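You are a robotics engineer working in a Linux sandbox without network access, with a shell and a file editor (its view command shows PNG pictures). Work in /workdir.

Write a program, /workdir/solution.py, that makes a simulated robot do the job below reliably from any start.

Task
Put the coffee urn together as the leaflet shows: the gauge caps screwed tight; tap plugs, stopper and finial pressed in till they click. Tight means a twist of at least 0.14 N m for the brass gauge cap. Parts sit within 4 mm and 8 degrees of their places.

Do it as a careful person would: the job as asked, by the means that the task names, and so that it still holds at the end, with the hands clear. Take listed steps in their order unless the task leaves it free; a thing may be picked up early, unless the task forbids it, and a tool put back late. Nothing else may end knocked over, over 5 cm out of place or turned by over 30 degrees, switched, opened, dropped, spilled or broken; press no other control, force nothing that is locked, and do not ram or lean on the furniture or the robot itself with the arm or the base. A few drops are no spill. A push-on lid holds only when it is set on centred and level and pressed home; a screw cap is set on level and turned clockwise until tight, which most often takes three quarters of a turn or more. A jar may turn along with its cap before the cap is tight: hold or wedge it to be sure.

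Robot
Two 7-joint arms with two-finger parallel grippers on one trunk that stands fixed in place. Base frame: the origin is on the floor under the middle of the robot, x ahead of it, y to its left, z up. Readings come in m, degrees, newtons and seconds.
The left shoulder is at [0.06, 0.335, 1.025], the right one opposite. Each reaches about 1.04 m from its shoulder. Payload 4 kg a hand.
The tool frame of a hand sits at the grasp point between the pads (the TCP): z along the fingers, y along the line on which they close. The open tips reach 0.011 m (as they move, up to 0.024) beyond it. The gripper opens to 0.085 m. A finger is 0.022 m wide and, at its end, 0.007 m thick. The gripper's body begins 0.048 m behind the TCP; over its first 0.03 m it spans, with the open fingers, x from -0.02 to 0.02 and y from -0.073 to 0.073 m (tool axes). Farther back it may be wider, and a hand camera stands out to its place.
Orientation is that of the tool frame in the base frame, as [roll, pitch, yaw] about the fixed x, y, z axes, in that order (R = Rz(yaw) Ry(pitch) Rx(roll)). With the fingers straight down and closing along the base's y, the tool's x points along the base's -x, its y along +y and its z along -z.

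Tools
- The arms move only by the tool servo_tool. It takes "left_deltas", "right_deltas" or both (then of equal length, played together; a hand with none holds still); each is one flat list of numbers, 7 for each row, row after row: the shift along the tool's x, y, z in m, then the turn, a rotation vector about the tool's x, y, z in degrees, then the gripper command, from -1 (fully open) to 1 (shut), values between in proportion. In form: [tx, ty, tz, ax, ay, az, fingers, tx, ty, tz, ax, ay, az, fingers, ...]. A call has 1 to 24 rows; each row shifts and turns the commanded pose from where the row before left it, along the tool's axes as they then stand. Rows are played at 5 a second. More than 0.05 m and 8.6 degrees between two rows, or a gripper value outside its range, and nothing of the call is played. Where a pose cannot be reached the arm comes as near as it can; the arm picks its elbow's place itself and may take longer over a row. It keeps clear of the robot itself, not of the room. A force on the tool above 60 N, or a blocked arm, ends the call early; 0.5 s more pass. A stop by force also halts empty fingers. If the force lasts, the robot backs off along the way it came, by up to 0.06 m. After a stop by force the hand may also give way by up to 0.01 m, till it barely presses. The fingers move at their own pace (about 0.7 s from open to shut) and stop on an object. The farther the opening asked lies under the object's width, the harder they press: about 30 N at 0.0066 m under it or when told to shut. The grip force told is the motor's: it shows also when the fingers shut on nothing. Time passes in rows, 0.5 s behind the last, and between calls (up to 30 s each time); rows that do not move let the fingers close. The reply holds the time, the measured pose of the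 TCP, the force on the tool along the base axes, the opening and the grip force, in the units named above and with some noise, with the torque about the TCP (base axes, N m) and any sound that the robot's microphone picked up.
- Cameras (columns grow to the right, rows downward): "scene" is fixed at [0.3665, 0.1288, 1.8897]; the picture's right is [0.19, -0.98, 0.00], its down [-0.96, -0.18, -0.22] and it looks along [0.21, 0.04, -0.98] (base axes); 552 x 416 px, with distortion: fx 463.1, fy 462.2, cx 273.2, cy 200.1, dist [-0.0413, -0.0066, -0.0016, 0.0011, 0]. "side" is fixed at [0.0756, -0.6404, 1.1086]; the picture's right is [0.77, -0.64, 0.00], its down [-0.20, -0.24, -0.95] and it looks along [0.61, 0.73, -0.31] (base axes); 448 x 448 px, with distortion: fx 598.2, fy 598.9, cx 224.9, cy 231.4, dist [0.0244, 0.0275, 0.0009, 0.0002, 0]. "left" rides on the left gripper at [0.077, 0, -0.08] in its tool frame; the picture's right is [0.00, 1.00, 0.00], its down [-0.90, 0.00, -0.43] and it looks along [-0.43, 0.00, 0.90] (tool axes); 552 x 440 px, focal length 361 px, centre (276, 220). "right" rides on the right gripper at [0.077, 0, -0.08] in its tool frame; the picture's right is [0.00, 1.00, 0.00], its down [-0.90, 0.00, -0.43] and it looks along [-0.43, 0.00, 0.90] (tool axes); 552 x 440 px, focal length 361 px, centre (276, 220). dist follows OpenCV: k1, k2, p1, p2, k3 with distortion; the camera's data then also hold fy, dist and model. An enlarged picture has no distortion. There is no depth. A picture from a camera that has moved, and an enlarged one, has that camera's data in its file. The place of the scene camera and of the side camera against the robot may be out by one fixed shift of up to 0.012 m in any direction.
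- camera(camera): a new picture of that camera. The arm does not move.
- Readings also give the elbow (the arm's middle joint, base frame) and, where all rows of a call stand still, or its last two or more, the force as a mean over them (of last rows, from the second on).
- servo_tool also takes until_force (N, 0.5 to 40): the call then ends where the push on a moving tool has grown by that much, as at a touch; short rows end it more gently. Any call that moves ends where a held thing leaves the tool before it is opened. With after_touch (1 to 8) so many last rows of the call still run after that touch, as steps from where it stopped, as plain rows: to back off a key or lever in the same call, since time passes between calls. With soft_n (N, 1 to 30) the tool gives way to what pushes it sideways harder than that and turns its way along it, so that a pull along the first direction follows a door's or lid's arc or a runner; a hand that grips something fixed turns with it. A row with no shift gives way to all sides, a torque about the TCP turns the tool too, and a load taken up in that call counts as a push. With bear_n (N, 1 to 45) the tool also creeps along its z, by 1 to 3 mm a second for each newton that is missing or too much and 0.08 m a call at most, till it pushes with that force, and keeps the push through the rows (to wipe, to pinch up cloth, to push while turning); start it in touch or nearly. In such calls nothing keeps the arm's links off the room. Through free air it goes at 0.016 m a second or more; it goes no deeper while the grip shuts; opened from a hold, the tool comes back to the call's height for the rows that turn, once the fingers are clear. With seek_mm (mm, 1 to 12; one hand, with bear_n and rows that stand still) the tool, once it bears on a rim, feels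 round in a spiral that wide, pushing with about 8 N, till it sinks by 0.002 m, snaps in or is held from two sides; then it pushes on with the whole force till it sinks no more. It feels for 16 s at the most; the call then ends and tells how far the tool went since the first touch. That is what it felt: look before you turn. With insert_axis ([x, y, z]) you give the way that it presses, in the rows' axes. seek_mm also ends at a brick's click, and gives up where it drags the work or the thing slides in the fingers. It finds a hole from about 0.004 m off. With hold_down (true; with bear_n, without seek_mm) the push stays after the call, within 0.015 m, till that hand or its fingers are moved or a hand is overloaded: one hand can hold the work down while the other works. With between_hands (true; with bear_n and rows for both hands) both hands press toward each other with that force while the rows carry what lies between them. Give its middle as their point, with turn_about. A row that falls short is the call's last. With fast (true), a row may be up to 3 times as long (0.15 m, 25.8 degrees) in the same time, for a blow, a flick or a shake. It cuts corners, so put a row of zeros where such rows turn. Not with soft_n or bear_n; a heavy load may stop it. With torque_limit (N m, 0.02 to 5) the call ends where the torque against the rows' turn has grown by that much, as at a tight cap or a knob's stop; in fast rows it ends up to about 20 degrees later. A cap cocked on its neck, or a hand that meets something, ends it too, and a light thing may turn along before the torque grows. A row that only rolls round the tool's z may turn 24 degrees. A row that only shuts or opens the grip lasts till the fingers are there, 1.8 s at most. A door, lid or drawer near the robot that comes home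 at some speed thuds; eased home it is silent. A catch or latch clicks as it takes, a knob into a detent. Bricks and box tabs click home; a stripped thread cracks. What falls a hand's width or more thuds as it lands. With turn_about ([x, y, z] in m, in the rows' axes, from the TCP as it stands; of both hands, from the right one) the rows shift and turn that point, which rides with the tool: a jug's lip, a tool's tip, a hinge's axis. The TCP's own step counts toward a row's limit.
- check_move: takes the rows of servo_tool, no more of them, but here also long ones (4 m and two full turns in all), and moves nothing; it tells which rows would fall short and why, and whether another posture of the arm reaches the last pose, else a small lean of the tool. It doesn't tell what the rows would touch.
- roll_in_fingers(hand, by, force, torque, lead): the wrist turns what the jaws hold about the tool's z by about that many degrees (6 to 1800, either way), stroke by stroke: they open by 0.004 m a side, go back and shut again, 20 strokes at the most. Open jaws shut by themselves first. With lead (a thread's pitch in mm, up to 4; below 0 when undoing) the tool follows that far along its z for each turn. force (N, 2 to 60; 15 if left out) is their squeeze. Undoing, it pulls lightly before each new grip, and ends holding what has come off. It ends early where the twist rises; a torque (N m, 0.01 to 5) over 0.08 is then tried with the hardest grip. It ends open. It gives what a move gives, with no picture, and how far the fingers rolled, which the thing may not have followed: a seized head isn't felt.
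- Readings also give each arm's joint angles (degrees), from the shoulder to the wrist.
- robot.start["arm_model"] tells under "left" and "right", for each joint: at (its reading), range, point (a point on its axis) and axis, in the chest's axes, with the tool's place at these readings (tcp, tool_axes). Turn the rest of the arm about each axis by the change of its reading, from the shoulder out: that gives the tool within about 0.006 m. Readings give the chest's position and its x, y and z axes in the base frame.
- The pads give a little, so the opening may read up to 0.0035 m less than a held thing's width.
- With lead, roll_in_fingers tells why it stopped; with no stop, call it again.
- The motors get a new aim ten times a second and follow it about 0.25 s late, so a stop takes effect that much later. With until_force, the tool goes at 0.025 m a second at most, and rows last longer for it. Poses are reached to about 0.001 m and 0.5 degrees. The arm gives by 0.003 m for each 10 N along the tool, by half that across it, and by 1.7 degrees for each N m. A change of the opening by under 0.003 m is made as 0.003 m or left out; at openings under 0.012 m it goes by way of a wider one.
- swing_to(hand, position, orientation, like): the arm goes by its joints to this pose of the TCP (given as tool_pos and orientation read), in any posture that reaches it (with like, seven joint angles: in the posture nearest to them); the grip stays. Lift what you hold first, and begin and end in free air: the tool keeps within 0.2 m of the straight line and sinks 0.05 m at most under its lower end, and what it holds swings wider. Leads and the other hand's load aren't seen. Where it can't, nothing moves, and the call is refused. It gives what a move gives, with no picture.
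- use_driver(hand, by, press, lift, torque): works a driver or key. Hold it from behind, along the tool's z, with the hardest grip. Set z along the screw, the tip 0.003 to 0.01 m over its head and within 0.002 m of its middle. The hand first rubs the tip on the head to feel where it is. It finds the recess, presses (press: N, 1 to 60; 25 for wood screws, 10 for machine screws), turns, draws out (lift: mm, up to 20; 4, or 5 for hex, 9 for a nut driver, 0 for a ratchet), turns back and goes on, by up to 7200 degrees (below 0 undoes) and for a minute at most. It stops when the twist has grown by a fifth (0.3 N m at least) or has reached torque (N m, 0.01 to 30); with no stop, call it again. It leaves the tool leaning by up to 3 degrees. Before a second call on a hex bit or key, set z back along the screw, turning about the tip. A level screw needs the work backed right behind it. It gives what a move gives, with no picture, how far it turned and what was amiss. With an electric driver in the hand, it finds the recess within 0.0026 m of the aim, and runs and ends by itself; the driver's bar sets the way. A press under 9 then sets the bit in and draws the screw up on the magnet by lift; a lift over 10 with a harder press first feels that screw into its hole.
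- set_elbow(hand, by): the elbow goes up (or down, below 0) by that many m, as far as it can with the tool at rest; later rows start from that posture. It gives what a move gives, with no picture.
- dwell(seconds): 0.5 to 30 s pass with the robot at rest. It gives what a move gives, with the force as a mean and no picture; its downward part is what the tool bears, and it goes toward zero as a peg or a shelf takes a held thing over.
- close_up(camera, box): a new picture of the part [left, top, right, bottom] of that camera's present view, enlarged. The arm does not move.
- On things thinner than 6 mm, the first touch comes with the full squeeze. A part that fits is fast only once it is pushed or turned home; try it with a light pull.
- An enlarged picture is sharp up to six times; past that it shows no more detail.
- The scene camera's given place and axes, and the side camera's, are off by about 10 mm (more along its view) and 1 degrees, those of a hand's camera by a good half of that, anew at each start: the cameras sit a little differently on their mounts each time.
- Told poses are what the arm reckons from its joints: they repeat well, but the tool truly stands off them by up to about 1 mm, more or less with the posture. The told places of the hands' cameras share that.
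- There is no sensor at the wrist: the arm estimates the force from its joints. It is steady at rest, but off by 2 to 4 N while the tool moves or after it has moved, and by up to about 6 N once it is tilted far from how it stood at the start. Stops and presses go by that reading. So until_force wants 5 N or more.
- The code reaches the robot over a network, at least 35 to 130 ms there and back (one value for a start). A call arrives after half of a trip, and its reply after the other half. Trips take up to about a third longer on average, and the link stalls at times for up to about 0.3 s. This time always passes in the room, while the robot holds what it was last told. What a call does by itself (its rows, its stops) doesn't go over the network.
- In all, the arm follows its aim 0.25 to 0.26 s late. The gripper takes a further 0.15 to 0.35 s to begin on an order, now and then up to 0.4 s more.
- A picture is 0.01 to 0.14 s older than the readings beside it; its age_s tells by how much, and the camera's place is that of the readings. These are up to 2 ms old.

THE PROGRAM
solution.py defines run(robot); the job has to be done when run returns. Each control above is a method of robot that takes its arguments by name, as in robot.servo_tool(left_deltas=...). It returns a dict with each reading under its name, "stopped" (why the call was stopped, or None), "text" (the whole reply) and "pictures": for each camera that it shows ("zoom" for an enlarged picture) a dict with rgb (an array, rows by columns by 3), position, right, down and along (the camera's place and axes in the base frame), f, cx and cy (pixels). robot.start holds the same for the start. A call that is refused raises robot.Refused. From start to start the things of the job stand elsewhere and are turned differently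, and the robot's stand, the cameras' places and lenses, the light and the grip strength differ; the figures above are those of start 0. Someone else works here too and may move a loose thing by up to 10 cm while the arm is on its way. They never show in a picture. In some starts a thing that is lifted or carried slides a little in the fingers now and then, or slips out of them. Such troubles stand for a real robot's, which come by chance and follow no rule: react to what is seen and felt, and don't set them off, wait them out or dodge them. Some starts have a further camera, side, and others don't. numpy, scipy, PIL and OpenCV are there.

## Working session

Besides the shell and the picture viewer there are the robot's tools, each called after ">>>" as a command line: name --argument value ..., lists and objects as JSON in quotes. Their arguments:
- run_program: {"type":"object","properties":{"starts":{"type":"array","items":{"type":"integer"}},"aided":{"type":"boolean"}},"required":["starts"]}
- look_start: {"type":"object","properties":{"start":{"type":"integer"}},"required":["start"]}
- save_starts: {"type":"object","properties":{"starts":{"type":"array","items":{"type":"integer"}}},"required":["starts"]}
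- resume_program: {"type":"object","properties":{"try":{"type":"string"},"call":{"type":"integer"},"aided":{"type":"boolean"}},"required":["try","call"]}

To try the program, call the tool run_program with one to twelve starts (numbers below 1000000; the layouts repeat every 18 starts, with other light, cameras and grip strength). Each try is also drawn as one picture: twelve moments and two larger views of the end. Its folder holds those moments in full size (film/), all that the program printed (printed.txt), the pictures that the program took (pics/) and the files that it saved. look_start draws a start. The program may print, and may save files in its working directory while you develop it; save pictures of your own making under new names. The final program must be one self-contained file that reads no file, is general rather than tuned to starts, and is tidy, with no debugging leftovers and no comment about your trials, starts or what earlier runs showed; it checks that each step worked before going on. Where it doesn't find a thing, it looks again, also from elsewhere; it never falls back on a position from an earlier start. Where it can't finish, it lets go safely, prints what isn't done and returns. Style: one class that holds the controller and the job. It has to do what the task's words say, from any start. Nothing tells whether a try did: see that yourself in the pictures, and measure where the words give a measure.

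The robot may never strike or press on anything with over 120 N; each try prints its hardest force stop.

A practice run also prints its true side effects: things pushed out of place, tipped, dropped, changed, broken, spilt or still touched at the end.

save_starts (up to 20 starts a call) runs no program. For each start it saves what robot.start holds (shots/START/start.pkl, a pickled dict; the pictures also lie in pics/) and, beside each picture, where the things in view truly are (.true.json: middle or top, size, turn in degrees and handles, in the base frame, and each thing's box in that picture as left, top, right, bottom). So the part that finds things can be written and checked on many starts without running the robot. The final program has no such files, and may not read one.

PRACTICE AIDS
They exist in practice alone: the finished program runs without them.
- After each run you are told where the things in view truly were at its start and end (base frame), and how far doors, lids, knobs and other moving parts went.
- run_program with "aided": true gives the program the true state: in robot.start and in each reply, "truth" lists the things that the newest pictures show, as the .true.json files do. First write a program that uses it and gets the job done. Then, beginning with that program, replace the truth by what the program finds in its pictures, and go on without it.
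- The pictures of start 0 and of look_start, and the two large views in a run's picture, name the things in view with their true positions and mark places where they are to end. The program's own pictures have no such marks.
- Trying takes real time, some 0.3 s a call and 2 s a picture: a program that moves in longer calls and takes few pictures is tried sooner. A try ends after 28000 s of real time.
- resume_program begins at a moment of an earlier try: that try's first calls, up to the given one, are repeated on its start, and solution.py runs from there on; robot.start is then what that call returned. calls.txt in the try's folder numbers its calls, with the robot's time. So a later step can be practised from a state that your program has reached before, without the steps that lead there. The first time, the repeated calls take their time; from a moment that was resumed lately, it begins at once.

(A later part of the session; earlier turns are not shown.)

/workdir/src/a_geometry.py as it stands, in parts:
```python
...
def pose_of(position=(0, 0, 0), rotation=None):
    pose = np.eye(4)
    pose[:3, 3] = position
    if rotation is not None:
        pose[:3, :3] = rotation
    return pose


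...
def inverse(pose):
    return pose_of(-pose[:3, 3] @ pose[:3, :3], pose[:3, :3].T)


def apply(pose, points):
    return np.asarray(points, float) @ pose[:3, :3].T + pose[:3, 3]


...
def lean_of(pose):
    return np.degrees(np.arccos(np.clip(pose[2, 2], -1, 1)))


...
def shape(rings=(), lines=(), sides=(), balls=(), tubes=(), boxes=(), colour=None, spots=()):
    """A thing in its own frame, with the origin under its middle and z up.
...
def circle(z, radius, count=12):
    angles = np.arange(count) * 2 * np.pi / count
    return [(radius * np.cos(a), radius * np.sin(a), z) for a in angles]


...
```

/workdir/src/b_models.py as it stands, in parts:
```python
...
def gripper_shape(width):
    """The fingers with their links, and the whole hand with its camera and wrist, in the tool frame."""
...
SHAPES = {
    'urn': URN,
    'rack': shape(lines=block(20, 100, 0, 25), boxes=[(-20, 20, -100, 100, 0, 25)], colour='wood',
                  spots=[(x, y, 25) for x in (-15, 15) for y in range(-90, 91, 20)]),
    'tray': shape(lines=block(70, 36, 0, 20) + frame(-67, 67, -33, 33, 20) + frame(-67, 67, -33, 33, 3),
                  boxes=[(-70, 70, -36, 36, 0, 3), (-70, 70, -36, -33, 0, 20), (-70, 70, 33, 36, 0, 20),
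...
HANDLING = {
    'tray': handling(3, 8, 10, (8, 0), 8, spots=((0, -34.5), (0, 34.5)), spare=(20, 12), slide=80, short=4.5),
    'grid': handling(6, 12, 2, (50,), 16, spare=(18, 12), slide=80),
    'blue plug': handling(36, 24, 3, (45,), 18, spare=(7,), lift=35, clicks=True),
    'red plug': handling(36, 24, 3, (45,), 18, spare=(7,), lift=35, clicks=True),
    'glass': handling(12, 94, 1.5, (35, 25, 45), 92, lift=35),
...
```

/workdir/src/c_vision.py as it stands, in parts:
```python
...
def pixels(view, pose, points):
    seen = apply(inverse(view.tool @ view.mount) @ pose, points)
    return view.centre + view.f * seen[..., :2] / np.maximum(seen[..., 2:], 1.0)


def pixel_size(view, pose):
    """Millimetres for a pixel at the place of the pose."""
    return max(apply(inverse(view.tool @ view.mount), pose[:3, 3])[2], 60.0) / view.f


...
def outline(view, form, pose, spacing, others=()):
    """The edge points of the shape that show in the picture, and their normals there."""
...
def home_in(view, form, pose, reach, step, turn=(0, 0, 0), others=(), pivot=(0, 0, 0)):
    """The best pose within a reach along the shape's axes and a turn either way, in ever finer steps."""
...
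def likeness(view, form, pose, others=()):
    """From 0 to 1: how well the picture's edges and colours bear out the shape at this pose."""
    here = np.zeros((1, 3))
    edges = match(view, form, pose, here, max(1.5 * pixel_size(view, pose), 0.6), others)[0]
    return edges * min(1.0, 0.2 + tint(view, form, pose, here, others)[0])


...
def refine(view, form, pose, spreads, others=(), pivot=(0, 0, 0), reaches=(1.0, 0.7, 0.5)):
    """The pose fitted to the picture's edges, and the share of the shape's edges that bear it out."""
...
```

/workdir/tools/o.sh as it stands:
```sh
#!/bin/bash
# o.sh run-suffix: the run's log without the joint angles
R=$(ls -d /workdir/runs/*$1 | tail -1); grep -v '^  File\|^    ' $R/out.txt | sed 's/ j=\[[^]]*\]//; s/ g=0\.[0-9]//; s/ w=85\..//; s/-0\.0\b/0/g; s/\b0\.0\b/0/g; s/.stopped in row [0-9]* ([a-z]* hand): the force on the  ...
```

>>> run_program --starts '[3,4,5,6,7,8,9,10]' --aided true

```text
start 3: the program ran to its end; ended at 940 s after 489 calls; force stops 0; side effects: urn finial is still touched; picture: runs/032_start3/film.png
truly, at the start (base frame, m): inner coffee pot middle [0.767, 0.283, 0.78], turned -97.0 degrees; brass filter basket middle [0.746, 0.465, 0.75], turned -83.0 degrees; water spreader middle [0.554, 0.45, 0.733], turned -66.0 degrees; domed urn lid middle [0.847, -0.133, 0.765], turned -87.0 degrees; urn drip tray middle [0.553, 0.281, 0.73], turned -93.0 degrees; black drip grid middle [0.645, 0.3, 0.734], turned -90.0 degrees; gauge glass middle [0.651, -0.047, 0.777], turned -89.0 degrees; orange gauge seal middle [0.56, -0.052, 0.724], turned -119.0 degrees; gauge glass middle [0.652, -0.094, 0.777], turned -89.0 degrees; orange gauge seal middle [0.519, -0.081, 0.724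], turned -83.0 degrees; brass finial middle [0.712, -0.086, 0.738], turned -114.0 degrees; brass gauge cap middle [0.533, -0.16, 0.734], turned -80.0 degrees; blue tap plug middle [0.652, -0.144, 0.748], turned -89.0 degrees; brass gauge cap middle [0.653, -0.276, 0.734], turned -96.0 degrees; red tap plug middle [0.653, -0.2, 0.748], turned -89.0 degrees; black filler stopper middle [0.524, -0.211, 0.734], turned -90.0 degrees
truly, at the end (base frame, m): inner coffee pot middle [0.717, 0.111, 0.87], turned -111.0 degrees; brass filter basket middle [0.716, 0.108, 0.915], turned -99.0 degrees; water spreader middle [0.714, 0.109, 0.936], turned -95.0 degrees; domed urn lid middle [0.716, 0.11, 0.955], turned -72.0 degrees; urn drip tray middle [0.564, 0.111, 0.734], turned -90.0 degrees; black drip grid middle [0.565, 0.112, 0.742], turned -90.0 degrees; gauge glass middle [0.623, 0.15, 0.875], turned -77.0 degrees; orange gauge seal middle [0.623, 0.15, 0.919], turned -110.0 degrees; gauge glass middle [0.623, 0.07, 0.875], turned -75.0 degrees; orange gauge seal middle [0.623, 0.069, 0.919], turned -105.0 degrees; brass finial middle [0.717, 0.109, 1.043], turned -100.0 degrees; brass gauge cap middle [0.623, 0.07, 0.92], turned -79.0 degrees; blue tap plug middle [0.567, 0.15, 0.831], turned -93.0 degrees; brass gauge cap middle [0.623, 0.15, 0.92], turned -52.0 degrees; red tap plug middle [0.567, 0.07, 0.831], turned -89.0 degrees; black filler stopper middle [0.717, 0.011, 0.908], turned -75.0 degrees
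tray: the tray is no longer where it was
finial: the lid is not to be seen where it was
finial: the lid is not to be seen where it was
finial: the lid is not to be seen where it was
finial: the lid is not to be seen where it was
Traceback (most recent call last):
RuntimeError: the lid is not to be seen where it was
spent {'servo_tool': (260, 270), 'swing_to': (11, 17), 'check_move': (68, 33), 'camera': (119, 82), 'close_up': (26, 18), 'roll_in_fingers': (4, 129), 'dwell': (1, 1)} 1495 cpu 162

start 4: the simulator could not run this start; take another

start 5: the program ran to its end; ended at 1047 s after 546 calls; force stops 0; side effects: none; picture: runs/032_start5/film.png
truly, at the start (base frame, m): inner coffee pot middle [0.769, 0.302, 0.78], turned -85.0 degrees; brass filter basket middle [0.716, 0.489, 0.75], turned -117.0 degrees; water spreader middle [0.564, 0.444, 0.733], turned -74.0 degrees; domed urn lid middle [0.869, -0.16, 0.765], turned -66.0 degrees; urn drip tray middle [0.541, 0.278, 0.73], turned -93.0 degrees; black drip grid middle [0.649, 0.281, 0.734], turned -86.0 degrees; gauge glass middle [0.64, -0.14, 0.777], turned -99.0 degrees; orange gauge seal middle [0.563, -0.053, 0.724], turned -104.0 degrees; gauge glass middle [0.632, -0.186, 0.777], turned -99.0 degrees; orange gauge seal middle [0.541, -0.136, 0.724], turned -74.0 degrees; brass finial middle [0.736, -0.083, 0.738], turned -107.0 degrees; brass gauge cap middle [0.645, -0.064, 0.734], turned -58.0 degrees; blue tap plug middle [0.624, -0.235, 0.748], turned -99.0 degrees; brass gauge cap middle [0.545, -0.201, 0.734], turned -94.0 degrees; red tap plug middle [0.615, -0.291, 0.748], turned -99.0 degrees; black filler stopper middle [0.556, -0.317, 0.734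], turned -105.0 degrees
truly, at the end (base frame, m): inner coffee pot middle [0.716, 0.11, 0.87], turned -100.0 degrees; brass filter basket middle [0.717, 0.109, 0.915], turned -147.0 degrees; water spreader middle [0.716, 0.108, 0.936], turned -92.0 degrees; domed urn lid middle [0.718, 0.11, 0.955], turned -50.0 degrees; urn drip tray middle [0.566, 0.11, 0.734], turned -90.0 degrees; black drip grid middle [0.565, 0.11, 0.742], turned -91.0 degrees; gauge glass middle [0.623, 0.15, 0.875], turned -75.0 degrees; orange gauge seal middle [0.623, 0.15, 0.919], turned -105.0 degrees; gauge glass middle [0.623, 0.07, 0.875], turned -90.0 degrees; orange gauge seal middle [0.623, 0.07, 0.919], turned -32.0 degrees; brass finial middle [0.718, 0.11, 1.009], turned -93.0 degrees; brass gauge cap middle [0.623, 0.07, 0.92], turned -58.0 degrees; blue tap plug middle [0.567, 0.15, 0.831], turned -90.0 degrees; brass gauge cap middle [0.623, 0.15, 0.92], turned -60.0 degrees; red tap plug middle [0.567, 0.07, 0.831], turned -90.0 degrees; black filler stopper middle [0.717, 0.011, 0.908], turned -74.0 degrees
spreader: the left hand did not get where it should: stopped in row 15 (left hand): the held thing left the tool; the commanded pose is now the measured one
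spreader: the spreader has slipped out of the fingers
spent {'servo_tool': (283, 307), 'swing_to': (21, 31), 'check_move': (76, 36), 'camera': (127, 85), 'close_up': (35, 24), 'roll_in_fingers': (4, 115)} 1523 cpu 165

start 6: the program ran to its end; ended at 948 s after 471 calls; force stops 0; side effects: none; picture: runs/032_start6/film.png
truly, at the start (base frame, m): inner coffee pot middle [0.763, 0.29, 0.78], turned -84.0 degrees; brass filter basket middle [0.767, 0.482, 0.75], turned -89.0 degrees; water spreader middle [0.569, 0.508, 0.733], turned -118.0 degrees; domed urn lid middle [0.859, -0.139, 0.765], turned -94.0 degrees; urn drip tray middle [0.542, 0.329, 0.73], turned -91.0 degrees; black drip grid middle [0.642, 0.287, 0.734], turned -86.0 degrees; gauge glass middle [0.621, -0.125, 0.777], turned -84.0 degrees; orange gauge seal middle [0.552, -0.045, 0.724], turned -95.0 degrees; gauge glass middle [0.625, -0.172, 0.777], turned -84.0 degrees; orange gauge seal middle [0.516, -0.041, 0.724], turned -92.0 degrees; brass finial middle [0.619, -0.045, 0.738], turned -61.0 degrees; brass gauge cap middle [0.509, -0.095, 0.734], turned -92.0 degrees; blue tap plug middle [0.63, -0.222, 0.748], turned -84.0 degrees; brass gauge cap middle [0.561, -0.214, 0.734], turned -92.0 degrees; red tap plug middle [0.636, -0.278, 0.748], turned -84.0 degrees; black filler stopper middle [0.565, -0.311, 0.734], turned -89.0 degrees
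truly, at the end (base frame, m): inner coffee pot middle [0.716, 0.109, 0.87], turned -100.0 degrees; brass filter basket middle [0.717, 0.108, 0.915], turned -120.0 degrees; water spreader middle [0.716, 0.107, 0.936], turned -148.0 degrees; domed urn lid middle [0.717, 0.11, 0.955], turned -76.0 degrees; urn drip tray middle [0.566, 0.11, 0.734], turned -90.0 degrees; black drip grid middle [0.566, 0.109, 0.742], turned -90.0 degrees; gauge glass middle [0.623, 0.149, 0.875], turned -60.0 degrees; orange gauge seal middle [0.623, 0.15, 0.919], turned -89.0 degrees; gauge glass middle [0.623, 0.07, 0.875], turned -75.0 degrees; orange gauge seal middle [0.623, 0.07, 0.919], turned -91.0 degrees; brass finial middle [0.717, 0.11, 1.009], turned -61.0 degrees; brass gauge cap middle [0.623, 0.07, 0.92], turned -93.0 degrees; blue tap plug middle [0.567, 0.15, 0.831], turned -87.0 degrees; brass gauge cap middle [0.623, 0.15, 0.92], turned -61.0 degrees; red tap plug middle [0.567, 0.07, 0.831], turned -90.0 degrees; black filler stopper middle [0.717, 0.011, 0.908], turned 16.0 degrees
finial: the lid is not to be seen where it was
spent {'servo_tool': (263, 312), 'swing_to': (12, 19), 'check_move': (62, 32), 'camera': (113, 80), 'close_up': (17, 9), 'roll_in_fingers': (4, 127)} 1497 cpu 163

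start 7: the program ran to its end; ended at 228 s after 111 calls; force stops 0; side effects: none; picture: runs/032_start7/film.png
truly, at the start (base frame, m): inner coffee pot middle [0.769, 0.314, 0.78], turned -92.0 degrees; brass filter basket middle [0.717, 0.501, 0.75], turned -75.0 degrees; water spreader middle [0.555, 0.46, 0.733], turned -81.0 degrees; domed urn lid middle [0.848, -0.194, 0.765], turned -63.0 degrees; urn drip tray middle [0.554, 0.287, 0.73], turned -96.0 degrees; black drip grid middle [0.649, 0.285, 0.734], turned -90.0 degrees; gauge glass middle [0.609, -0.112, 0.777], turned -78.0 degrees; orange gauge seal middle [0.528, -0.037, 0.724], turned -118.0 degrees; gauge glass middle [0.619, -0.158, 0.777], turned -78.0 degrees; orange gauge seal middle [0.575, -0.05, 0.724], turned -90.0 degrees; brass finial middle [0.75, -0.043, 0.738], turned -70.0 degrees; brass gauge cap middle [0.538, -0.138, 0.734], turned -89.0 degrees; blue tap plug middle [0.63, -0.207, 0.748], turned -78.0 degrees; brass gauge cap middle [0.545, -0.183, 0.734], turned -82.0 degrees; red tap plug middle [0.642, -0.261, 0.748], turned -78.0 degrees; black filler stopper middle [0.531, -0.257, 0.734], turned -73.0 degrees
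truly, at the end (base frame, m): inner coffee pot middle [0.769, 0.314, 0.78], turned -92.0 degrees; brass filter basket middle [0.717, 0.501, 0.75], turned -75.0 degrees; water spreader middle [0.555, 0.46, 0.733], turned -81.0 degrees; domed urn lid middle [0.848, -0.194, 0.765], turned -63.0 degrees; urn drip tray middle [0.489, 0.11, 0.73], turned -90.0 degrees; black drip grid middle [0.649, 0.285, 0.734], turned -90.0 degrees; gauge glass middle [0.609, -0.112, 0.777], turned -78.0 degrees; orange gauge seal middle [0.528, -0.037, 0.724], turned -118.0 degrees; gauge glass middle [0.619, -0.158, 0.777], turned -78.0 degrees; orange gauge seal middle [0.575, -0.05, 0.724], turned -90.0 degrees; brass finial middle [0.75, -0.043, 0.738], turned -70.0 degrees; brass gauge cap middle [0.538, -0.138, 0.734], turned -89.0 degrees; blue tap plug middle [0.63, -0.207, 0.748], turned -78.0 degrees; brass gauge cap middle [0.545, -0.183, 0.734], turned -82.0 degrees; red tap plug middle [0.642, -0.261, 0.748], turned -78.0 degrees; black filler stopper middle [0.531, -0.257, 0.734], turned -73.0 degrees
tray: the tray does not go into its seat
tray: the left hand did not get where it should: stopped in row 6 (left hand): the held thing left the tool; the commanded pose is now the measured one
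tray: the tray has slipped out of the fingers
tray: the right hand did not get where it should: stopped in row 1 (right hand): the held thing left the tool; the commanded pose is now the measured one
Traceback (most recent call last):
RuntimeError: the right hand did not get where it should: stopped in row 1 (right hand): the held thing left the tool; the commanded pose is now the measured one
spent {'servo_tool': (43, 70), 'swing_to': (3, 5), 'check_move': (19, 11), 'camera': (25, 15), 'close_up': (19, 13), 'dwell': (2, 2)} 1018 cpu 127

start 8: the simulator could not run this start; take another

start 9: the program ran to its end; ended at 935 s after 481 calls; force stops 0; side effects: none; picture: runs/032_start9/film.png
truly, at the start (base frame, m): inner coffee pot middle [0.892, 0.181, 0.78], turned -109.0 degrees; brass filter basket middle [0.739, 0.495, 0.75], turned -88.0 degrees; water spreader middle [0.598, 0.432, 0.733], turned -101.0 degrees; domed urn lid middle [0.754, -0.252, 0.765], turned -92.0 degrees; urn drip tray middle [0.549, 0.292, 0.73], turned -88.0 degrees; black drip grid middle [0.722, 0.32, 0.734], turned -65.0 degrees; gauge glass middle [0.621, -0.101, 0.777], turned -93.0 degrees; orange gauge seal middle [0.552, -0.04, 0.724], turned -90.0 degrees; gauge glass middle [0.618, -0.147, 0.777], turned -93.0 degrees; orange gauge seal middle [0.653, -0.045, 0.724], turned -109.0 degrees; brass finial middle [0.833, -0.039, 0.738], turned -72.0 degrees; brass gauge cap middle [0.598, -0.04, 0.734], turned -74.0 degrees; blue tap plug middle [0.615, -0.197, 0.748], turned -93.0 degrees; brass gauge cap middle [0.533, -0.178, 0.734], turned -64.0 degrees; red tap plug middle [0.612, -0.253, 0.748], turned -93.0 degrees; black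 filler stopper middle [0.571, -0.315, 0.734], turned -85.0 degrees
truly, at the end (base frame, m): inner coffee pot middle [0.717, 0.109, 0.87], turned -128.0 degrees; brass filter basket middle [0.717, 0.111, 0.915], turned -118.0 degrees; water spreader middle [0.718, 0.111, 0.936], turned -130.0 degrees; domed urn lid middle [0.717, 0.11, 0.955], turned -63.0 degrees; urn drip tray middle [0.566, 0.111, 0.734], turned -90.0 degrees; black drip grid middle [0.566, 0.111, 0.742], turned -90.0 degrees; gauge glass middle [0.623, 0.15, 0.875], turned -74.0 degrees; orange gauge seal middle [0.623, 0.149, 0.919], turned -105.0 degrees; gauge glass middle [0.623, 0.07, 0.875], turned -75.0 degrees; orange gauge seal middle [0.623, 0.07, 0.919], turned -105.0 degrees; brass finial middle [0.717, 0.11, 1.009], turned -73.0 degrees; brass gauge cap middle [0.623, 0.07, 0.92], turned -89.0 degrees; blue tap plug middle [0.567, 0.15, 0.831], turned -91.0 degrees; brass gauge cap middle [0.623, 0.15, 0.92], turned -48.0 degrees; red tap plug middle [0.567, 0.07, 0.831], turned -90.0 degrees; black filler stopper middle [0.717, 0.011, 0.908], turned 20.0 degrees
tray: the tray is no longer where it was
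spent {'servo_tool': (259, 285), 'swing_to': (13, 19), 'check_move': (65, 34), 'camera': (115, 81), 'close_up': (25, 16), 'roll_in_fingers': (4, 127)} 1502 cpu 158

start 10: the simulator could not run this start; take another
```

```bash
cd /workdir; nproc; free -g | head -2; tools/s.py start3 start5 start6 start7 start9 | grep 'start\|!!\|<\|\]t\|[0-9]t[0-9]\|[0-9]\[\|SEEK\|thud' | cut -c1-420
```

```text
2
               total        used        free      shared  buff/cache   available
Mem:               3           0           3           0           0           3
032_start3
p30 tray l c11 T0 b0.16[-23.1 1.4 0.6] !! tray: the tray is no longer where it was
p42 grid l c13 T50 b0.71 g0.65 g0.66 B0.71 g0.28 h-0.3 S[0.7 -2.2 0] 0.26[-0.2 5.4 0.2]
p48 blue plug r c6 T45 b0.41 g0.34 g0.27 B0.65 g0.30 B0.60 h13.4 SEEK h4.4 *snap S[0.5 0 0] 0.36
p66 glass r c8 T35 b0.68 g0.47[-2.0 -1.8 -3.1] g0.39[-1.4 -1.1 -2.6] B0.66 g0.27[-0.8 -2.4 -2.2] B0.69 h0.7 S[1.5 -1.1 0] 0.49
p72 seal r c10 T30 b0.83 g0.57 g0.66 B0.74 g0.66 B0.72 h-2.1[-0.5 -0.3 4.1] S[0.2 0.3 0.1] 0.85
p78 seal r c11 T20 b0.83 g0.59 g0.49 B0.69 g0.53 B0.67 h-2.6t2 S[0 -0.2 0.1] 0.80
p84 cap r c1 T25 b0.64 g0.52 g0.50 B0.73 g0.50 B0.75 h0.7[0 -0.3 -2.3] S[-0.2 0.5 -0.1] 0.71 B0.74 cap0.71 r920.0 r143.0 S[0.5 0.2 0.1] 0.69
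p92 cap r c1 T25 b0.67 g0.44 g0.45 B0.71 g0.45 B0.70 h1.3[-0.2 -0.5 -2.4] S[-0.1 0.1 0.1] 0.72 B0.75 cap0.68 r920.0 r143.0 S[0.2 0.2 0] 0.66
p100 stopper r c11 T40 b0.65 g0.29 g0.29 B0.75 g0.28 B0.77 h8.5 SEEK h1.2 *snap S[-0.3 0.2 -0.2] 0.62
p136 finial r c1 T35 b0.67 g0.56[0 -0.7 -2.3] g0.43 B0.15 !! finial: the lid is not to be seen where it was g0.42 g0.41 B0.15 !! finial: the lid is not to be seen where it was g0.45 g0.41 B0.14 !! finial: the lid is not to be seen where it was g0.40 g0.46 B0.14 !! finial: the lid is not to be seen where it was !! RuntimeError: the lid is not to be seen where it was
032_start5
p39 grid l c13 T50 b0.68 g0.36 g0.27[0 0.4 2.4] B0.69 g0.04 h-1.6 S[1.8 2.0 -0.2] 0.47[-2.3 -2.0 0.2] <gone seal 0.18> <gone seal 0.25>
p59 blue plug r c4 T45 b0.38 g0.47 g0.34 B0.63 g0.27 B0.59 h5.6 *snap S[0 0.3 0] 0.39 <gone seal 0.26>
p76 red plug r c3 T45 b0.35 g0.35 g0.22 B0.65 g0.19 B0.59 h14.3 SEEK h5.3 *snap S[-0.4 0.4 0] 0.34
p82 glass r c8 T35 b0.57 g0.48 g0.54 B0.66 g0.51 B0.66 h0.2[-1.3 0 -2.3] S[-1.3 -0.3 0] 0.48
p94 seal r c10 T30 b0.85 g0.57[-0.5 -0.2 -4.8]t2 g0.55[-1.5 0.5 -5.1]t2 B0.69 g0.57[-0.6 0.1 -4.7]t2 B0.69 h3.1[-1.0 1.0 -5.1] SEEK h-1.5[-1.3 0.4 4.5] S[0.1 -0.9 0] 0.77
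p100 seal r c8 T20 b0.81 g0.60 g0.49 B0.67 g0.50 B0.63 h-3.2[0.3 1.5 11.2] S[-1.4 -0.1 0] 0.64[1.0 0.5 4.0]t14
p128 pot l c4 T30 b0.64 g0.40t2 g0.42t2 B0.42 g0.42 h0.3 S[-0.7 0.8 0.2] 0.64
p134 basket l c1 T30 b0.77 g0.37t2 g0.32t2 B0.70 g0.31t2 B0.69 h-1.1t2 S[-0.2 -1.7 -1.5] 0.74
p140 spreader l c8 T20 b0.64 g0.65 *thud <#469 the held thing left the tool> !! spreader: the left hand did not get where it should: stopped in row 15 (left hand): the held thing left the to g0.03[-33.5 46.4 -245.4] !! spreader: the spreader has slipped out of the fingers
p151 lid r c2 T45 b0.42 g0.39 g0.44 g0.46 h-0.5 S[-0.6 -0.8 0.6] 0.54[-0.7 0.7 -2.7]
032_start6
p35 grid l c15 T50 b0.68 g0.50 g0.49 B0.74 g0.25 h-0.6 S[0.8 3.6 0] 0.31[-0.8 -5.2 0]
p41 blue plug r c8 T45 b0.42 g0.49 g0.31 B0.62 g0.34 B0.64 h14.7 SEEK h5.4 *snap S[0.4 -0.3 0] 0.44
p47 red plug r c1 T45 b0.38 g0.44 g0.36 B0.66 g0.32 B0.61 h14.8 SEEK h5.7 *snap S[1.1 0.7 0] 0.43
p65 seal r c10 T30 b0.85 g0.67 g0.65 B0.74 g0.65 B0.78 h-1.9[0 1.5 3.8]t3 S[0.1 1.1 0.1] 0.84
p93 stopper r c10 T40 b0.68 g0.51 g0.44 B0.71 g0.43 B0.77 h8.7 SEEK h1.4 *snap S[0 0.1 -0.3] 0.69
p105 basket l c1 T30 b0.77 g0.25[0.9 -3.4 -4.6]t5 g0.24[-0.6 -3.2 -4.2]t5 B0.71 g0.24[-1.2 -3.6 -4.2]t5 B0.72 h1.1 S[0.2 -1.3 0.2] 0.76
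p117 lid r c1 T35 b0.54 g0.57 g0.61 g0.57 h4.8 SEEK h1.5 S[0.4 -1.0 0.8] 0.66
p123 finial r c1 T35 b0.68 g0.47 g0.47 B0.19 !! finial: the lid is not to be seen where it was g0.44 g0.53 B0.62 g0.49 B0.63 h2.2 *snap S[0.7 -0.6 0] 0.67
032_start7
p28 tray l c11 T0 b0.74 g0.49 B0.68 g0.41[0.8 -0.5 -2.5] g0.35[-0.3 -0.3 -8.6]t2 B0.94 h7.4[-0.3 -0.7 -7.0] SEEK g0.37[0.1 -0.1 -6.7]t2 B0.93 h6.7[-0.2 -0.5 -6.0] SEEK g0.42[0.4 -0.4 -6.1] B0.94 h6.2[0.1 -0.4 -5.3] SEEK !! tray: the tray does not go into its seat g0.47[0.4 -0.1 -3.8]t2 <#90 the held thing left the tool> !! tray: the left hand did not get where it should: stopped in row 6 (left hand): the held thing l
p40 tray r c5 T0 b0.59[0.1 -0.5 3.1] g0.58[0.1 -0.7 2.7] B0.68 g0.25[2.5 0.2 -16.6] <#111 the held thing left the tool> !! tray: the right hand did not get where it should: stopped in row 1 (right hand): the held thing left the tool; !! RuntimeError: the right hand did not get where it should: stopped in row 1 (right hand): the held thing left t
032_start9
p29 tray l c10 T0 b-0.06[51.8 -19.6 0.2] !! tray: the tray is no longer where it was
p41 grid l c13 T50 b0.78 g0.71 g0.62 B0.69 g0.28 h-0.5 S[1.9 -2.5 0] 0.53[-2.0 2.6 -0.2]
p71 seal r c12 T30 b0.86 g0.70 g0.60 B0.71 g0.69 B0.72 h-1.9[0 0.4 6.9] S[0.7 -0.2 0] 0.80
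p106 pot l c6 T40 b0.74 g0.33[-4.0 -0.1 2.3] g0.31[-3.5 1.7 1.8] g0.30[-3.4 1.4 2.5] h86.8[-5.0 0.2 2.1]t3 SEEK h0.4[-4.0 1.8 0.8] S[-0.3 -0.8 0.2] 0.68
p113 basket l c1 T30 b0.76 g0.53 g0.54t2 B0.74 g0.53 B0.70 h-0.4 S[0.4 1.5 -0.2] 0.74
```

```bash
cd /workdir; tools/o.sh start7 | sed -n '/pick tray/,$p' | grep -v 'share\|base\|confirm' | sed 's/\]\[[^]]*\] F/] F/; s/ e\[[^]]*\]//; s/; the commanded.*//' | cut -c1-170 | head -48; tools/o.sh start5 | grep -B4 -A3 thud | cut -c1-200
```

```text
   pick tray left 11.49 23 -95.51 180.00
#57 t=84 l [519.6 290.7 791.2] F[0.1 -0.1 1.6] w=23.2  p28
   before [-0.7 -0.5 -0.1] 0.74 | true-est [-0.2 0.4 0.5] tilt 0
#59 t=86 l [520.4 289.1 776.7] F[-0.6 -0.1 1.4] w=23.2 
#60 t=88 l [519.4 288.1 751.7] F[-0.2 -0.8 1.6] w=23.2 
#61 t=89 l [519.6 288.8 751.3]  F[-0.4 -0.2 1.7] w=2.7 g=22.7 
#62 t=91 l [519.7 289.2 791.7] F[-0.9 1.1 -0.8] w=2.7 g=22.2  p29
   grip 0.49 | true-est [-0.2 -0.6 0.8] tilt 1
   place 3.73 -90.00
#65 t=96 l [597.3 124.1 1019.0] F[-0.1 1.7 -1.9] w=2.7 g=22.1  p30
#68 t=102 l [452.5 109.4 768.6] F[-1.5 0.6 0] w=2.7 g=22.0  p31
   grip 0.41 | true-est [0.8 -0.5 -2.5] tilt 0
#70 t=104 l [449.1 107.6 768.3] F[-2.1 0.4 0] w=2.7 g=22.5 
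#71 t=108 l [527.7 107.3 768.8] F[1.6 0.4 -0.1] w=3.2 g=22.5  p32
   grip 0.35 | true-est [-0.3 -0.3 -8.6] tilt 2
#73 t=111 l [527.5 107.9 766.2] F[1.1 -0.2 -0.1] w=3.2 g=22.1 
#74 t=112 l [527.6 107.8 763.1] F[0.2 0.9 1.4] w=2.7 g=22.4 [STOP]
   height 7.44 | true-est [-0.3 -0.7 -7.0] tilt 0
#75 t=130 lbear [527.7 108.4 762.5]  F[0.5 -2.5 6.7] w=3.2 g=22.1 ['the left tool went since the first touch: [-0.0001,0.0006,-0.0007]']
#76 t=131 l [525.4 109.2 765.1] F[0.2 -2.3 -0.3] w=3.2 g=22.5  p33
   grip 0.37 | true-est [0.1 -0.1 -6.7] tilt 2
#78 t=133 l [526.6 109.6 762.6] F[-0.5 -1.6 3.2] w=3.2 g=22.2 
#80 t=136 l [526.7 109.6 762.4] F[0.2 -1.1 1.8] w=2.7 g=22.7 [STOP]
   height 6.74 | true-est [-0.2 -0.5 -6.0] tilt 0
#81 t=154 lbear [518.8 107.9 761.3]  F[0.5 -2.4 8.4] w=3.2 g=22.5 ['the left tool went since the first touch: [-0.0078,-0.0015,-0.001]']
#82 t=156 l [527.1 109.7 763.6] F[-0.1 -2.3 1.0] w=2.7 g=22.3  p34
   grip 0.42 | true-est [0.4 -0.4 -6.1] tilt 1
#84 t=158 l [527.2 109.6 761.9] F[-0.9 -1.9 2.3] w=2.7 g=22.5 
#86 t=161 l [527.4 109.7 761.8] F[-0.9 -2.5 2.4] w=2.7 g=22.6 [STOP]
   height 6.15 | true-est [0.1 -0.4 -5.3] tilt 0
#87 t=170 lbear [520.0 106.7 761.0]  F[-0.8 3.4 9.0] w=3.2 g=22.0 ['the left tool went since the first touch: [-0.0073,-0.0029,-0.0006]']
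tray: the tray does not go into its seat p35
   grip 0.47 | true-est [0.4 -0.1 -3.8] tilt 2
   place 3.74 -90.00
#90 t=174 l [518.9 106.3 932.8] F[0.1 1.6 0.8] w=0 g=19.3 ['stopped in row 6 (left hand): the held thing left the tool
tray: the left hand did not get where it should: stopped in row 6 (left hand): the held thing left the tool
   grip -0.03 | true-est [-22.4 -1.9 -176.5] tilt 0
tray: the tray has slipped out of the fingers
#93 t=178 l [577.8 391.8 1100.2] F[-1.6 0.1 0.5] w=84.8  p37 p38
   pick tray right 5.14 23 92.58 180.00
#98 t=206 r [497.5 104.1 792.9] F[-0.6 1.0 -0.2] w=23.2  p40
   before [-0.7 3.2 0.2] 0.59 | true-est [0.1 -0.5 3.1] tilt 0
#100 t=209 r [496.5 108.4 777.2] F[1.1 -1.0 -0.3] w=23.2 
#101 t=211 r [496.4 107.6 752.6] F[-0.9 0.1 0] w=23.2 
#102 t=212 r [496.4 107.7 752.9]  F[-0.9 0.1 0.5] w=2.7 g=22.3 
#103 t=215 r [496.4 107.9 793.2] F[-0.1 0.8 -1.6] w=2.7 g=22.4  p41
   grip 0.58 | true-est [0.1 -0.7 2.7] tilt 0
   place 1.78 90.00
#465 t=928 l [561.9 442.1 756.8]  F[-1.4 1.6 1.1] w=18.0 g=39.5 
#466 t=930 l [560.4 442.3 796.0] e[-0.5 -0.1 0][-0.2 0.1 -0.2] F[-2.0 1.6 -1.6] w=18.0 g=39.6  p141
   grip 0.65 | true-est [0.5 0.3 -0.9] tilt 0
   place 6.27 0.00
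#469 t=935 l [663.6 221.9 1001.5] e[-51.5 112.8 -3.7][0.3 -0.6 10.4] F[-1.8 0.3 -0.2] w=0 g=32.3 ['heard: thud','stopped in row 15 (left hand): the held thing left the tool; the commanded pose is now 
spreader: the left hand did not get where it should: stopped in row 15 (left hand): the held thing left the tool; the commanded pose is now the measured one p142
   grip 0.03 | true-est [-33.5 46.4 -245.4] tilt 0
spreader: the spreader has slipped out of the fingers
```

```bash
cd /workdir; cat > dev/lg.py <<'E'
"""Offline access to logged pictures."""
import pickle,glob,sys
exec(''.join(open(f).read() for f in sorted(glob.glob('/workdir/src/[a-c]_*.py'))))
np.set_printoptions(precision=1, suppress=True, linewidth=200)
NAMES={'pot':'inner coffee pot','basket':'brass filter basket','spreader':'water spreader','lid':'domed urn lid','tray':'urn drip tray','grid':'black drip grid','glass':'gauge glass','seal':'orange gauge seal','finial':'brass finial','cap':'brass gauge cap','blue plug':'blue tap plug','red plug':'red tap plug','stopper':'black filler stopper'}
def load(run): return pickle.load(open(sorted(glob.glob(f'/workdir/runs/*{run}'))[-1]+'/log.pkl','rb'))
def mk(d):
    v=SimpleNamespace(**d); v.rgb=cv2.imdecode(d['png'],1); v.tone=np.sqrt(v.rgb.astype(np.float32)/255+0.01); v.smooth=cv2.GaussianBlur(v.tone,(0,0),0.7); v.fields={}
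    v.gripper=gripper_shape(d['width'])[0]; return v
def true_err(d,kind,pose):
    c=[t for t in d['truth'] or [] if t['name']==NAMES.get(kind)]
    mid=apply(pose,(0,0,c[0]['size'][2]*500)); t=min(c,key=lambda t:np.linalg.norm(np.array(t['centre'])*1000-mid))
    return np.array(t['centre'])*1000-mid,t['tilt']
def held(L):
    for d in L:
        if d['marks'] and d['marks'][0][0] in HANDLING and abs(d['width']-HANDLING[d['marks'][0][0]].width)<2.8 and d['width']>1: yield d
def draw(v,form,pose,col,im=None,sc=1,others=()):
    im=cv2.resize(v.rgb[...,::-1],None,fx=sc,fy=sc,interpolation=cv2.INTER_CUBIC) if im is None else im
    for p in pixels(v,pose,outline(v,form,pose,5*pixel_size(v,pose)/sc,others)[0]): cv2.circle(im,tuple(int(x) for x in (p*sc-.5)*8),8,col,-1,cv2.LINE_AA,3)
    return im
def tile(ims,c,name='/workdir/v/a.png'):
    h,w=ims[0].shape[:2]; ims=[cv2.resize(i,(w,h)) for i in ims]+[np.zeros((h,w,3),np.uint8)]*(-len(ims)%c)
    cv2.imwrite(name,np.vstack([np.hstack(ims[i:i+c]) for i in range(0,len(ims),c)]))
E
cat > dev/h1.py <<'E'
exec(open('/workdir/dev/lg.py').read())
ims=[]
for run,idx in (('032_start7',(29,31,32)),('032_start3',(67,68,69)),('032_start5',(95,96)),('032_start6',(106,107)),('032_start9',(107,108))):
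    L=load(run)
    for i in idx:
        d=L[i]; v=mk(d); k,p=d['marks'][0][:2]
        sc=3 if k in('glass','seal') else 1
        im=draw(v,SHAPES[k],p,(255,0,255),sc=sc)
        if sc>1: im=im[245*3:245*3+440,184*3:184*3+552]
        cv2.putText(im,f'{i} {true_err(d,k,p)}'[:60].replace('array',''),(3,20),0,.6,(0,255,255),1); ims.append(cv2.resize(im,None,fx=.72,fy=.72,interpolation=cv2.INTER_AREA))
tile(ims,4)
E
python3 dev/h1.py
```

```text
(no output)
```

View /workdir/v/a.png

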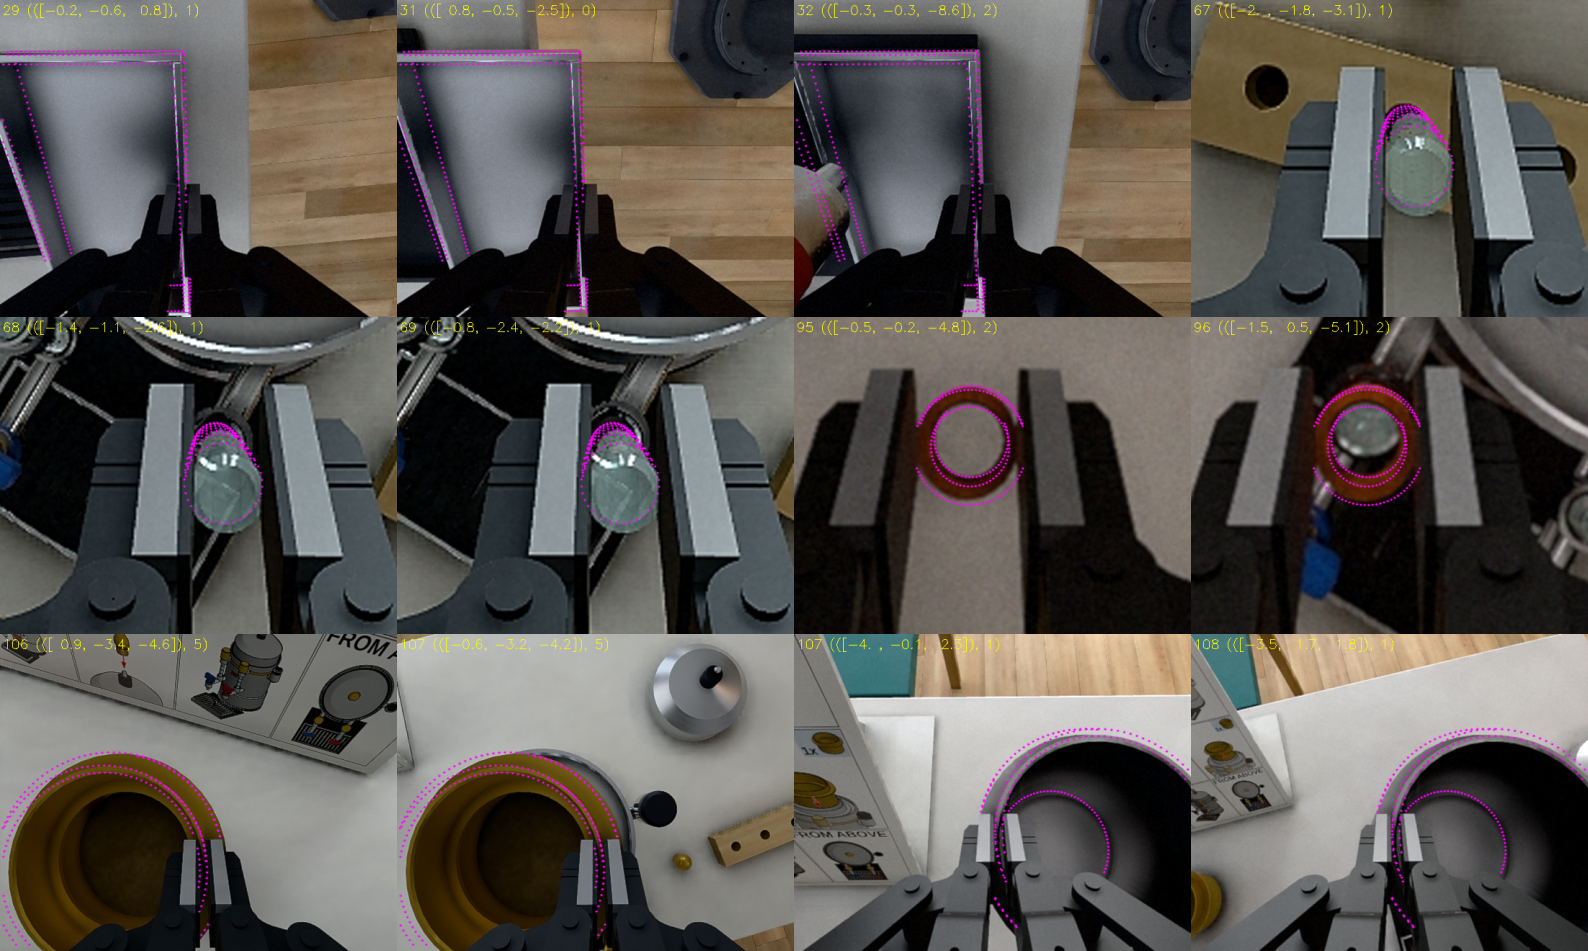

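```bash
cd /workdir; cat > dev/h2.py <<'E'
exec(open('/workdir/dev/lg.py').read())
import collections
rng=np.random.default_rng(0)
def spot_of(k,d,p):
    return apply(inverse(p)@d['tool'],(0,0,12))
def fit(v,k,known,spot):
    form=SHAPES[k]; rim=k in('tray','pot','basket')
    spreads=[2,0.4,0.1 if k=='seal' else 2,2 if rim else 0.3,1.5 if k in('tray','pot','basket','grid','lid','spreader') else 0.4,1.5*rim]
    starts=[known,home_in(v,form,known,(6,0,0 if k=='seal' else 6),1.5,(0,0,0),(),spot)]
    if rim: starts.append(home_in(v,form,known,(4,0,4),2,(7,0,0),(),spot))
    fits=[refine(v,form,p,spreads,(),spot)[0] for p in starts]
    q=[likeness(v,form,p)-0.04*(i>0) for i,p in enumerate(fits)]
    return fits[int(np.argmax(q))],max(q)
res=collections.defaultdict(list)
for run in sys.argv[1:]:
    L=load(run)
    for d in held(L):
        k,p=d['marks'][0][:2]; e0,t0=true_err(d,k,p)
        if np.abs(e0).max()>15: continue
        v=mk(d); spot=spot_of(k,d,p)
        f,q=fit(v,k,p,spot); e1,_=true_err(d,k,f)
        if np.abs(e0).max()>3: print(run[-7:],d['index'],k,e0,t0,'->',e1,round(lean_of(f),1),round(q,2)); continue
        s=np.array([rng.uniform(-4,4),0,rng.uniform(0,6)])
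        g,q2=fit(v,k,p@pose_of(s),spot); e2,_=true_err(d,k,g)
        res[k].append([np.hypot(*e0[:2]),abs(e0[2]),np.hypot(*e1[:2]),abs(e1[2]),np.hypot(*e2[:2]),abs(e2[2]),lean_of(f),q*10])
for k,r in res.items():
    r=np.array(r); print(f'{k:10s}',len(r),'mean',r.mean(0),'max',r.max(0)[:-1],'minq',r[:,-1].min().round(1))
E
time python3 dev/h2.py 028_start0 028_start1 028_start2 032_start3 032_start5 032_start6 032_start7 032_start9
```

```text
_start3 67 glass [-2.  -1.8 -3.1] 1 -> [-2.  -2.  -2.4] 0.5 0.49
_start5 95 seal [-0.5 -0.2 -4.8] 2 -> [-0.4 -0.1 -4.8] 0.0 0.53
_start5 96 seal [-1.5  0.5 -5.1] 2 -> [-1.8  0.3 -5.1] 0.2 0.59
_start5 97 seal [-0.6  0.1 -4.7] 2 -> [-0.8 -0.6 -4.7] 0.1 0.59
_start6 106 basket [ 0.9 -3.4 -4.6] 5 -> [-0.1 -0.3 -0.3] 4.9 0.67
_start6 107 basket [-0.6 -3.2 -4.2] 5 -> [0.2 0.1 0.2] 5.3 0.68
_start6 108 basket [-1.2 -3.6 -4.2] 5 -> [-0.3 -0.4  0.3] 5.1 0.67
_start7 32 tray [-0.3 -0.3 -8.6] 2 -> [ 1.1  0.3 -2.9] 5.7 0.49
_start7 33 tray [ 0.1 -0.1 -6.7] 2 -> [0.3 0.5 0.5] 1.9 0.59
_start7 34 tray [ 0.4 -0.4 -6.1] 1 -> [ 0.5  0.1 -0.1] 1.0 0.58
_start7 35 tray [ 0.4 -0.1 -3.8] 2 -> [0.3 0.6 0. ] 1.3 0.63
_start9 107 pot [-4.  -0.1  2.3] 1 -> [ 0.4 -0.6  1. ] 0.9 0.63
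_start9 108 pot [-3.5  1.7  1.8] 1 -> [0.3 0.5 1.1] 0.7 0.56
_start9 109 pot [-3.4  1.4  2.5] 1 -> [ 0.9 -0.3  0.7] 0.9 0.56
tray       24 mean [0.5 0.6 0.6 0.7 0.6 0.8 0.9 6.2] max [1.2 2.7 1.3 2.7 1.5 2.  3.2] minq 5.1
grid       21 mean [0.8 0.7 0.8 0.9 0.9 0.9 0.4 7. ] max [1.9 2.4 1.9 1.7 3.3 1.8 1. ] minq 2.1
blue plug  21 mean [0.8 0.9 0.7 1.6 0.6 3.6 0.3 4.1] max [1.8 2.  1.7 7.5 1.9 8.5 0.8] minq 2.4
red plug   21 mean [0.7 1.2 0.6 2.  0.7 3.9 0.3 3.6] max [ 1.5  2.2  1.5  8.1  1.8 10.   0.7] minq 2.0
glass      41 mean [1.3 1.1 1.  1.8 1.1 2.8 0.4 5.6] max [2.5 2.6 2.4 5.8 5.1 8.6 0.9] minq 3.3
seal       37 mean [0.7 0.9 0.6 0.9 0.9 3.1 0.3 6.4] max [1.4 2.  1.5 2.  2.3 6.8 0.6] minq 4.7
cap        42 mean [0.8 1.  0.7 1.  0.7 1.2 0.3 6.4] max [2.3 2.1 1.7 2.4 1.7 4.9 0.8] minq 5.3
stopper    21 mean [0.7 0.7 0.7 1.5 0.8 2.4 0.3 5.5] max [ 1.5  1.6  1.2  3.   2.4 11.1  0.7] minq 4.5
pot        18 mean [1.3 0.7 0.9 1.5 0.8 1.5 0.8 5.5] max [2.3 1.3 1.9 3.4 2.5 3.5 2.3] minq 4.6
basket     18 mean [1.1 1.  0.7 0.4 0.7 0.3 1.  6.8] max [1.8 1.9 1.7 1.  1.7 1.  2.3] minq 6.0
spreader   22 mean [0.7 0.7 0.7 0.7 0.7 0.7 0.5 6.9] max [1.6 1.5 1.6 1.7 1.6 1.7 1. ] minq 5.1
lid        21 mean [0.8 0.9 0.5 0.9 0.5 0.9 0.5 6. ] max [1.4 2.2 1.2 2.1 1.2 2.2 1. ] minq 4.7
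finial     25 mean [1.  1.  0.7 2.1 0.8 2.5 0.3 6. ] max [2.1 2.3 1.5 4.3 1.5 4.7 0.8] minq 4.3
real	1m11.867s
user	1m10.:00s
sys	0m0.385s
```

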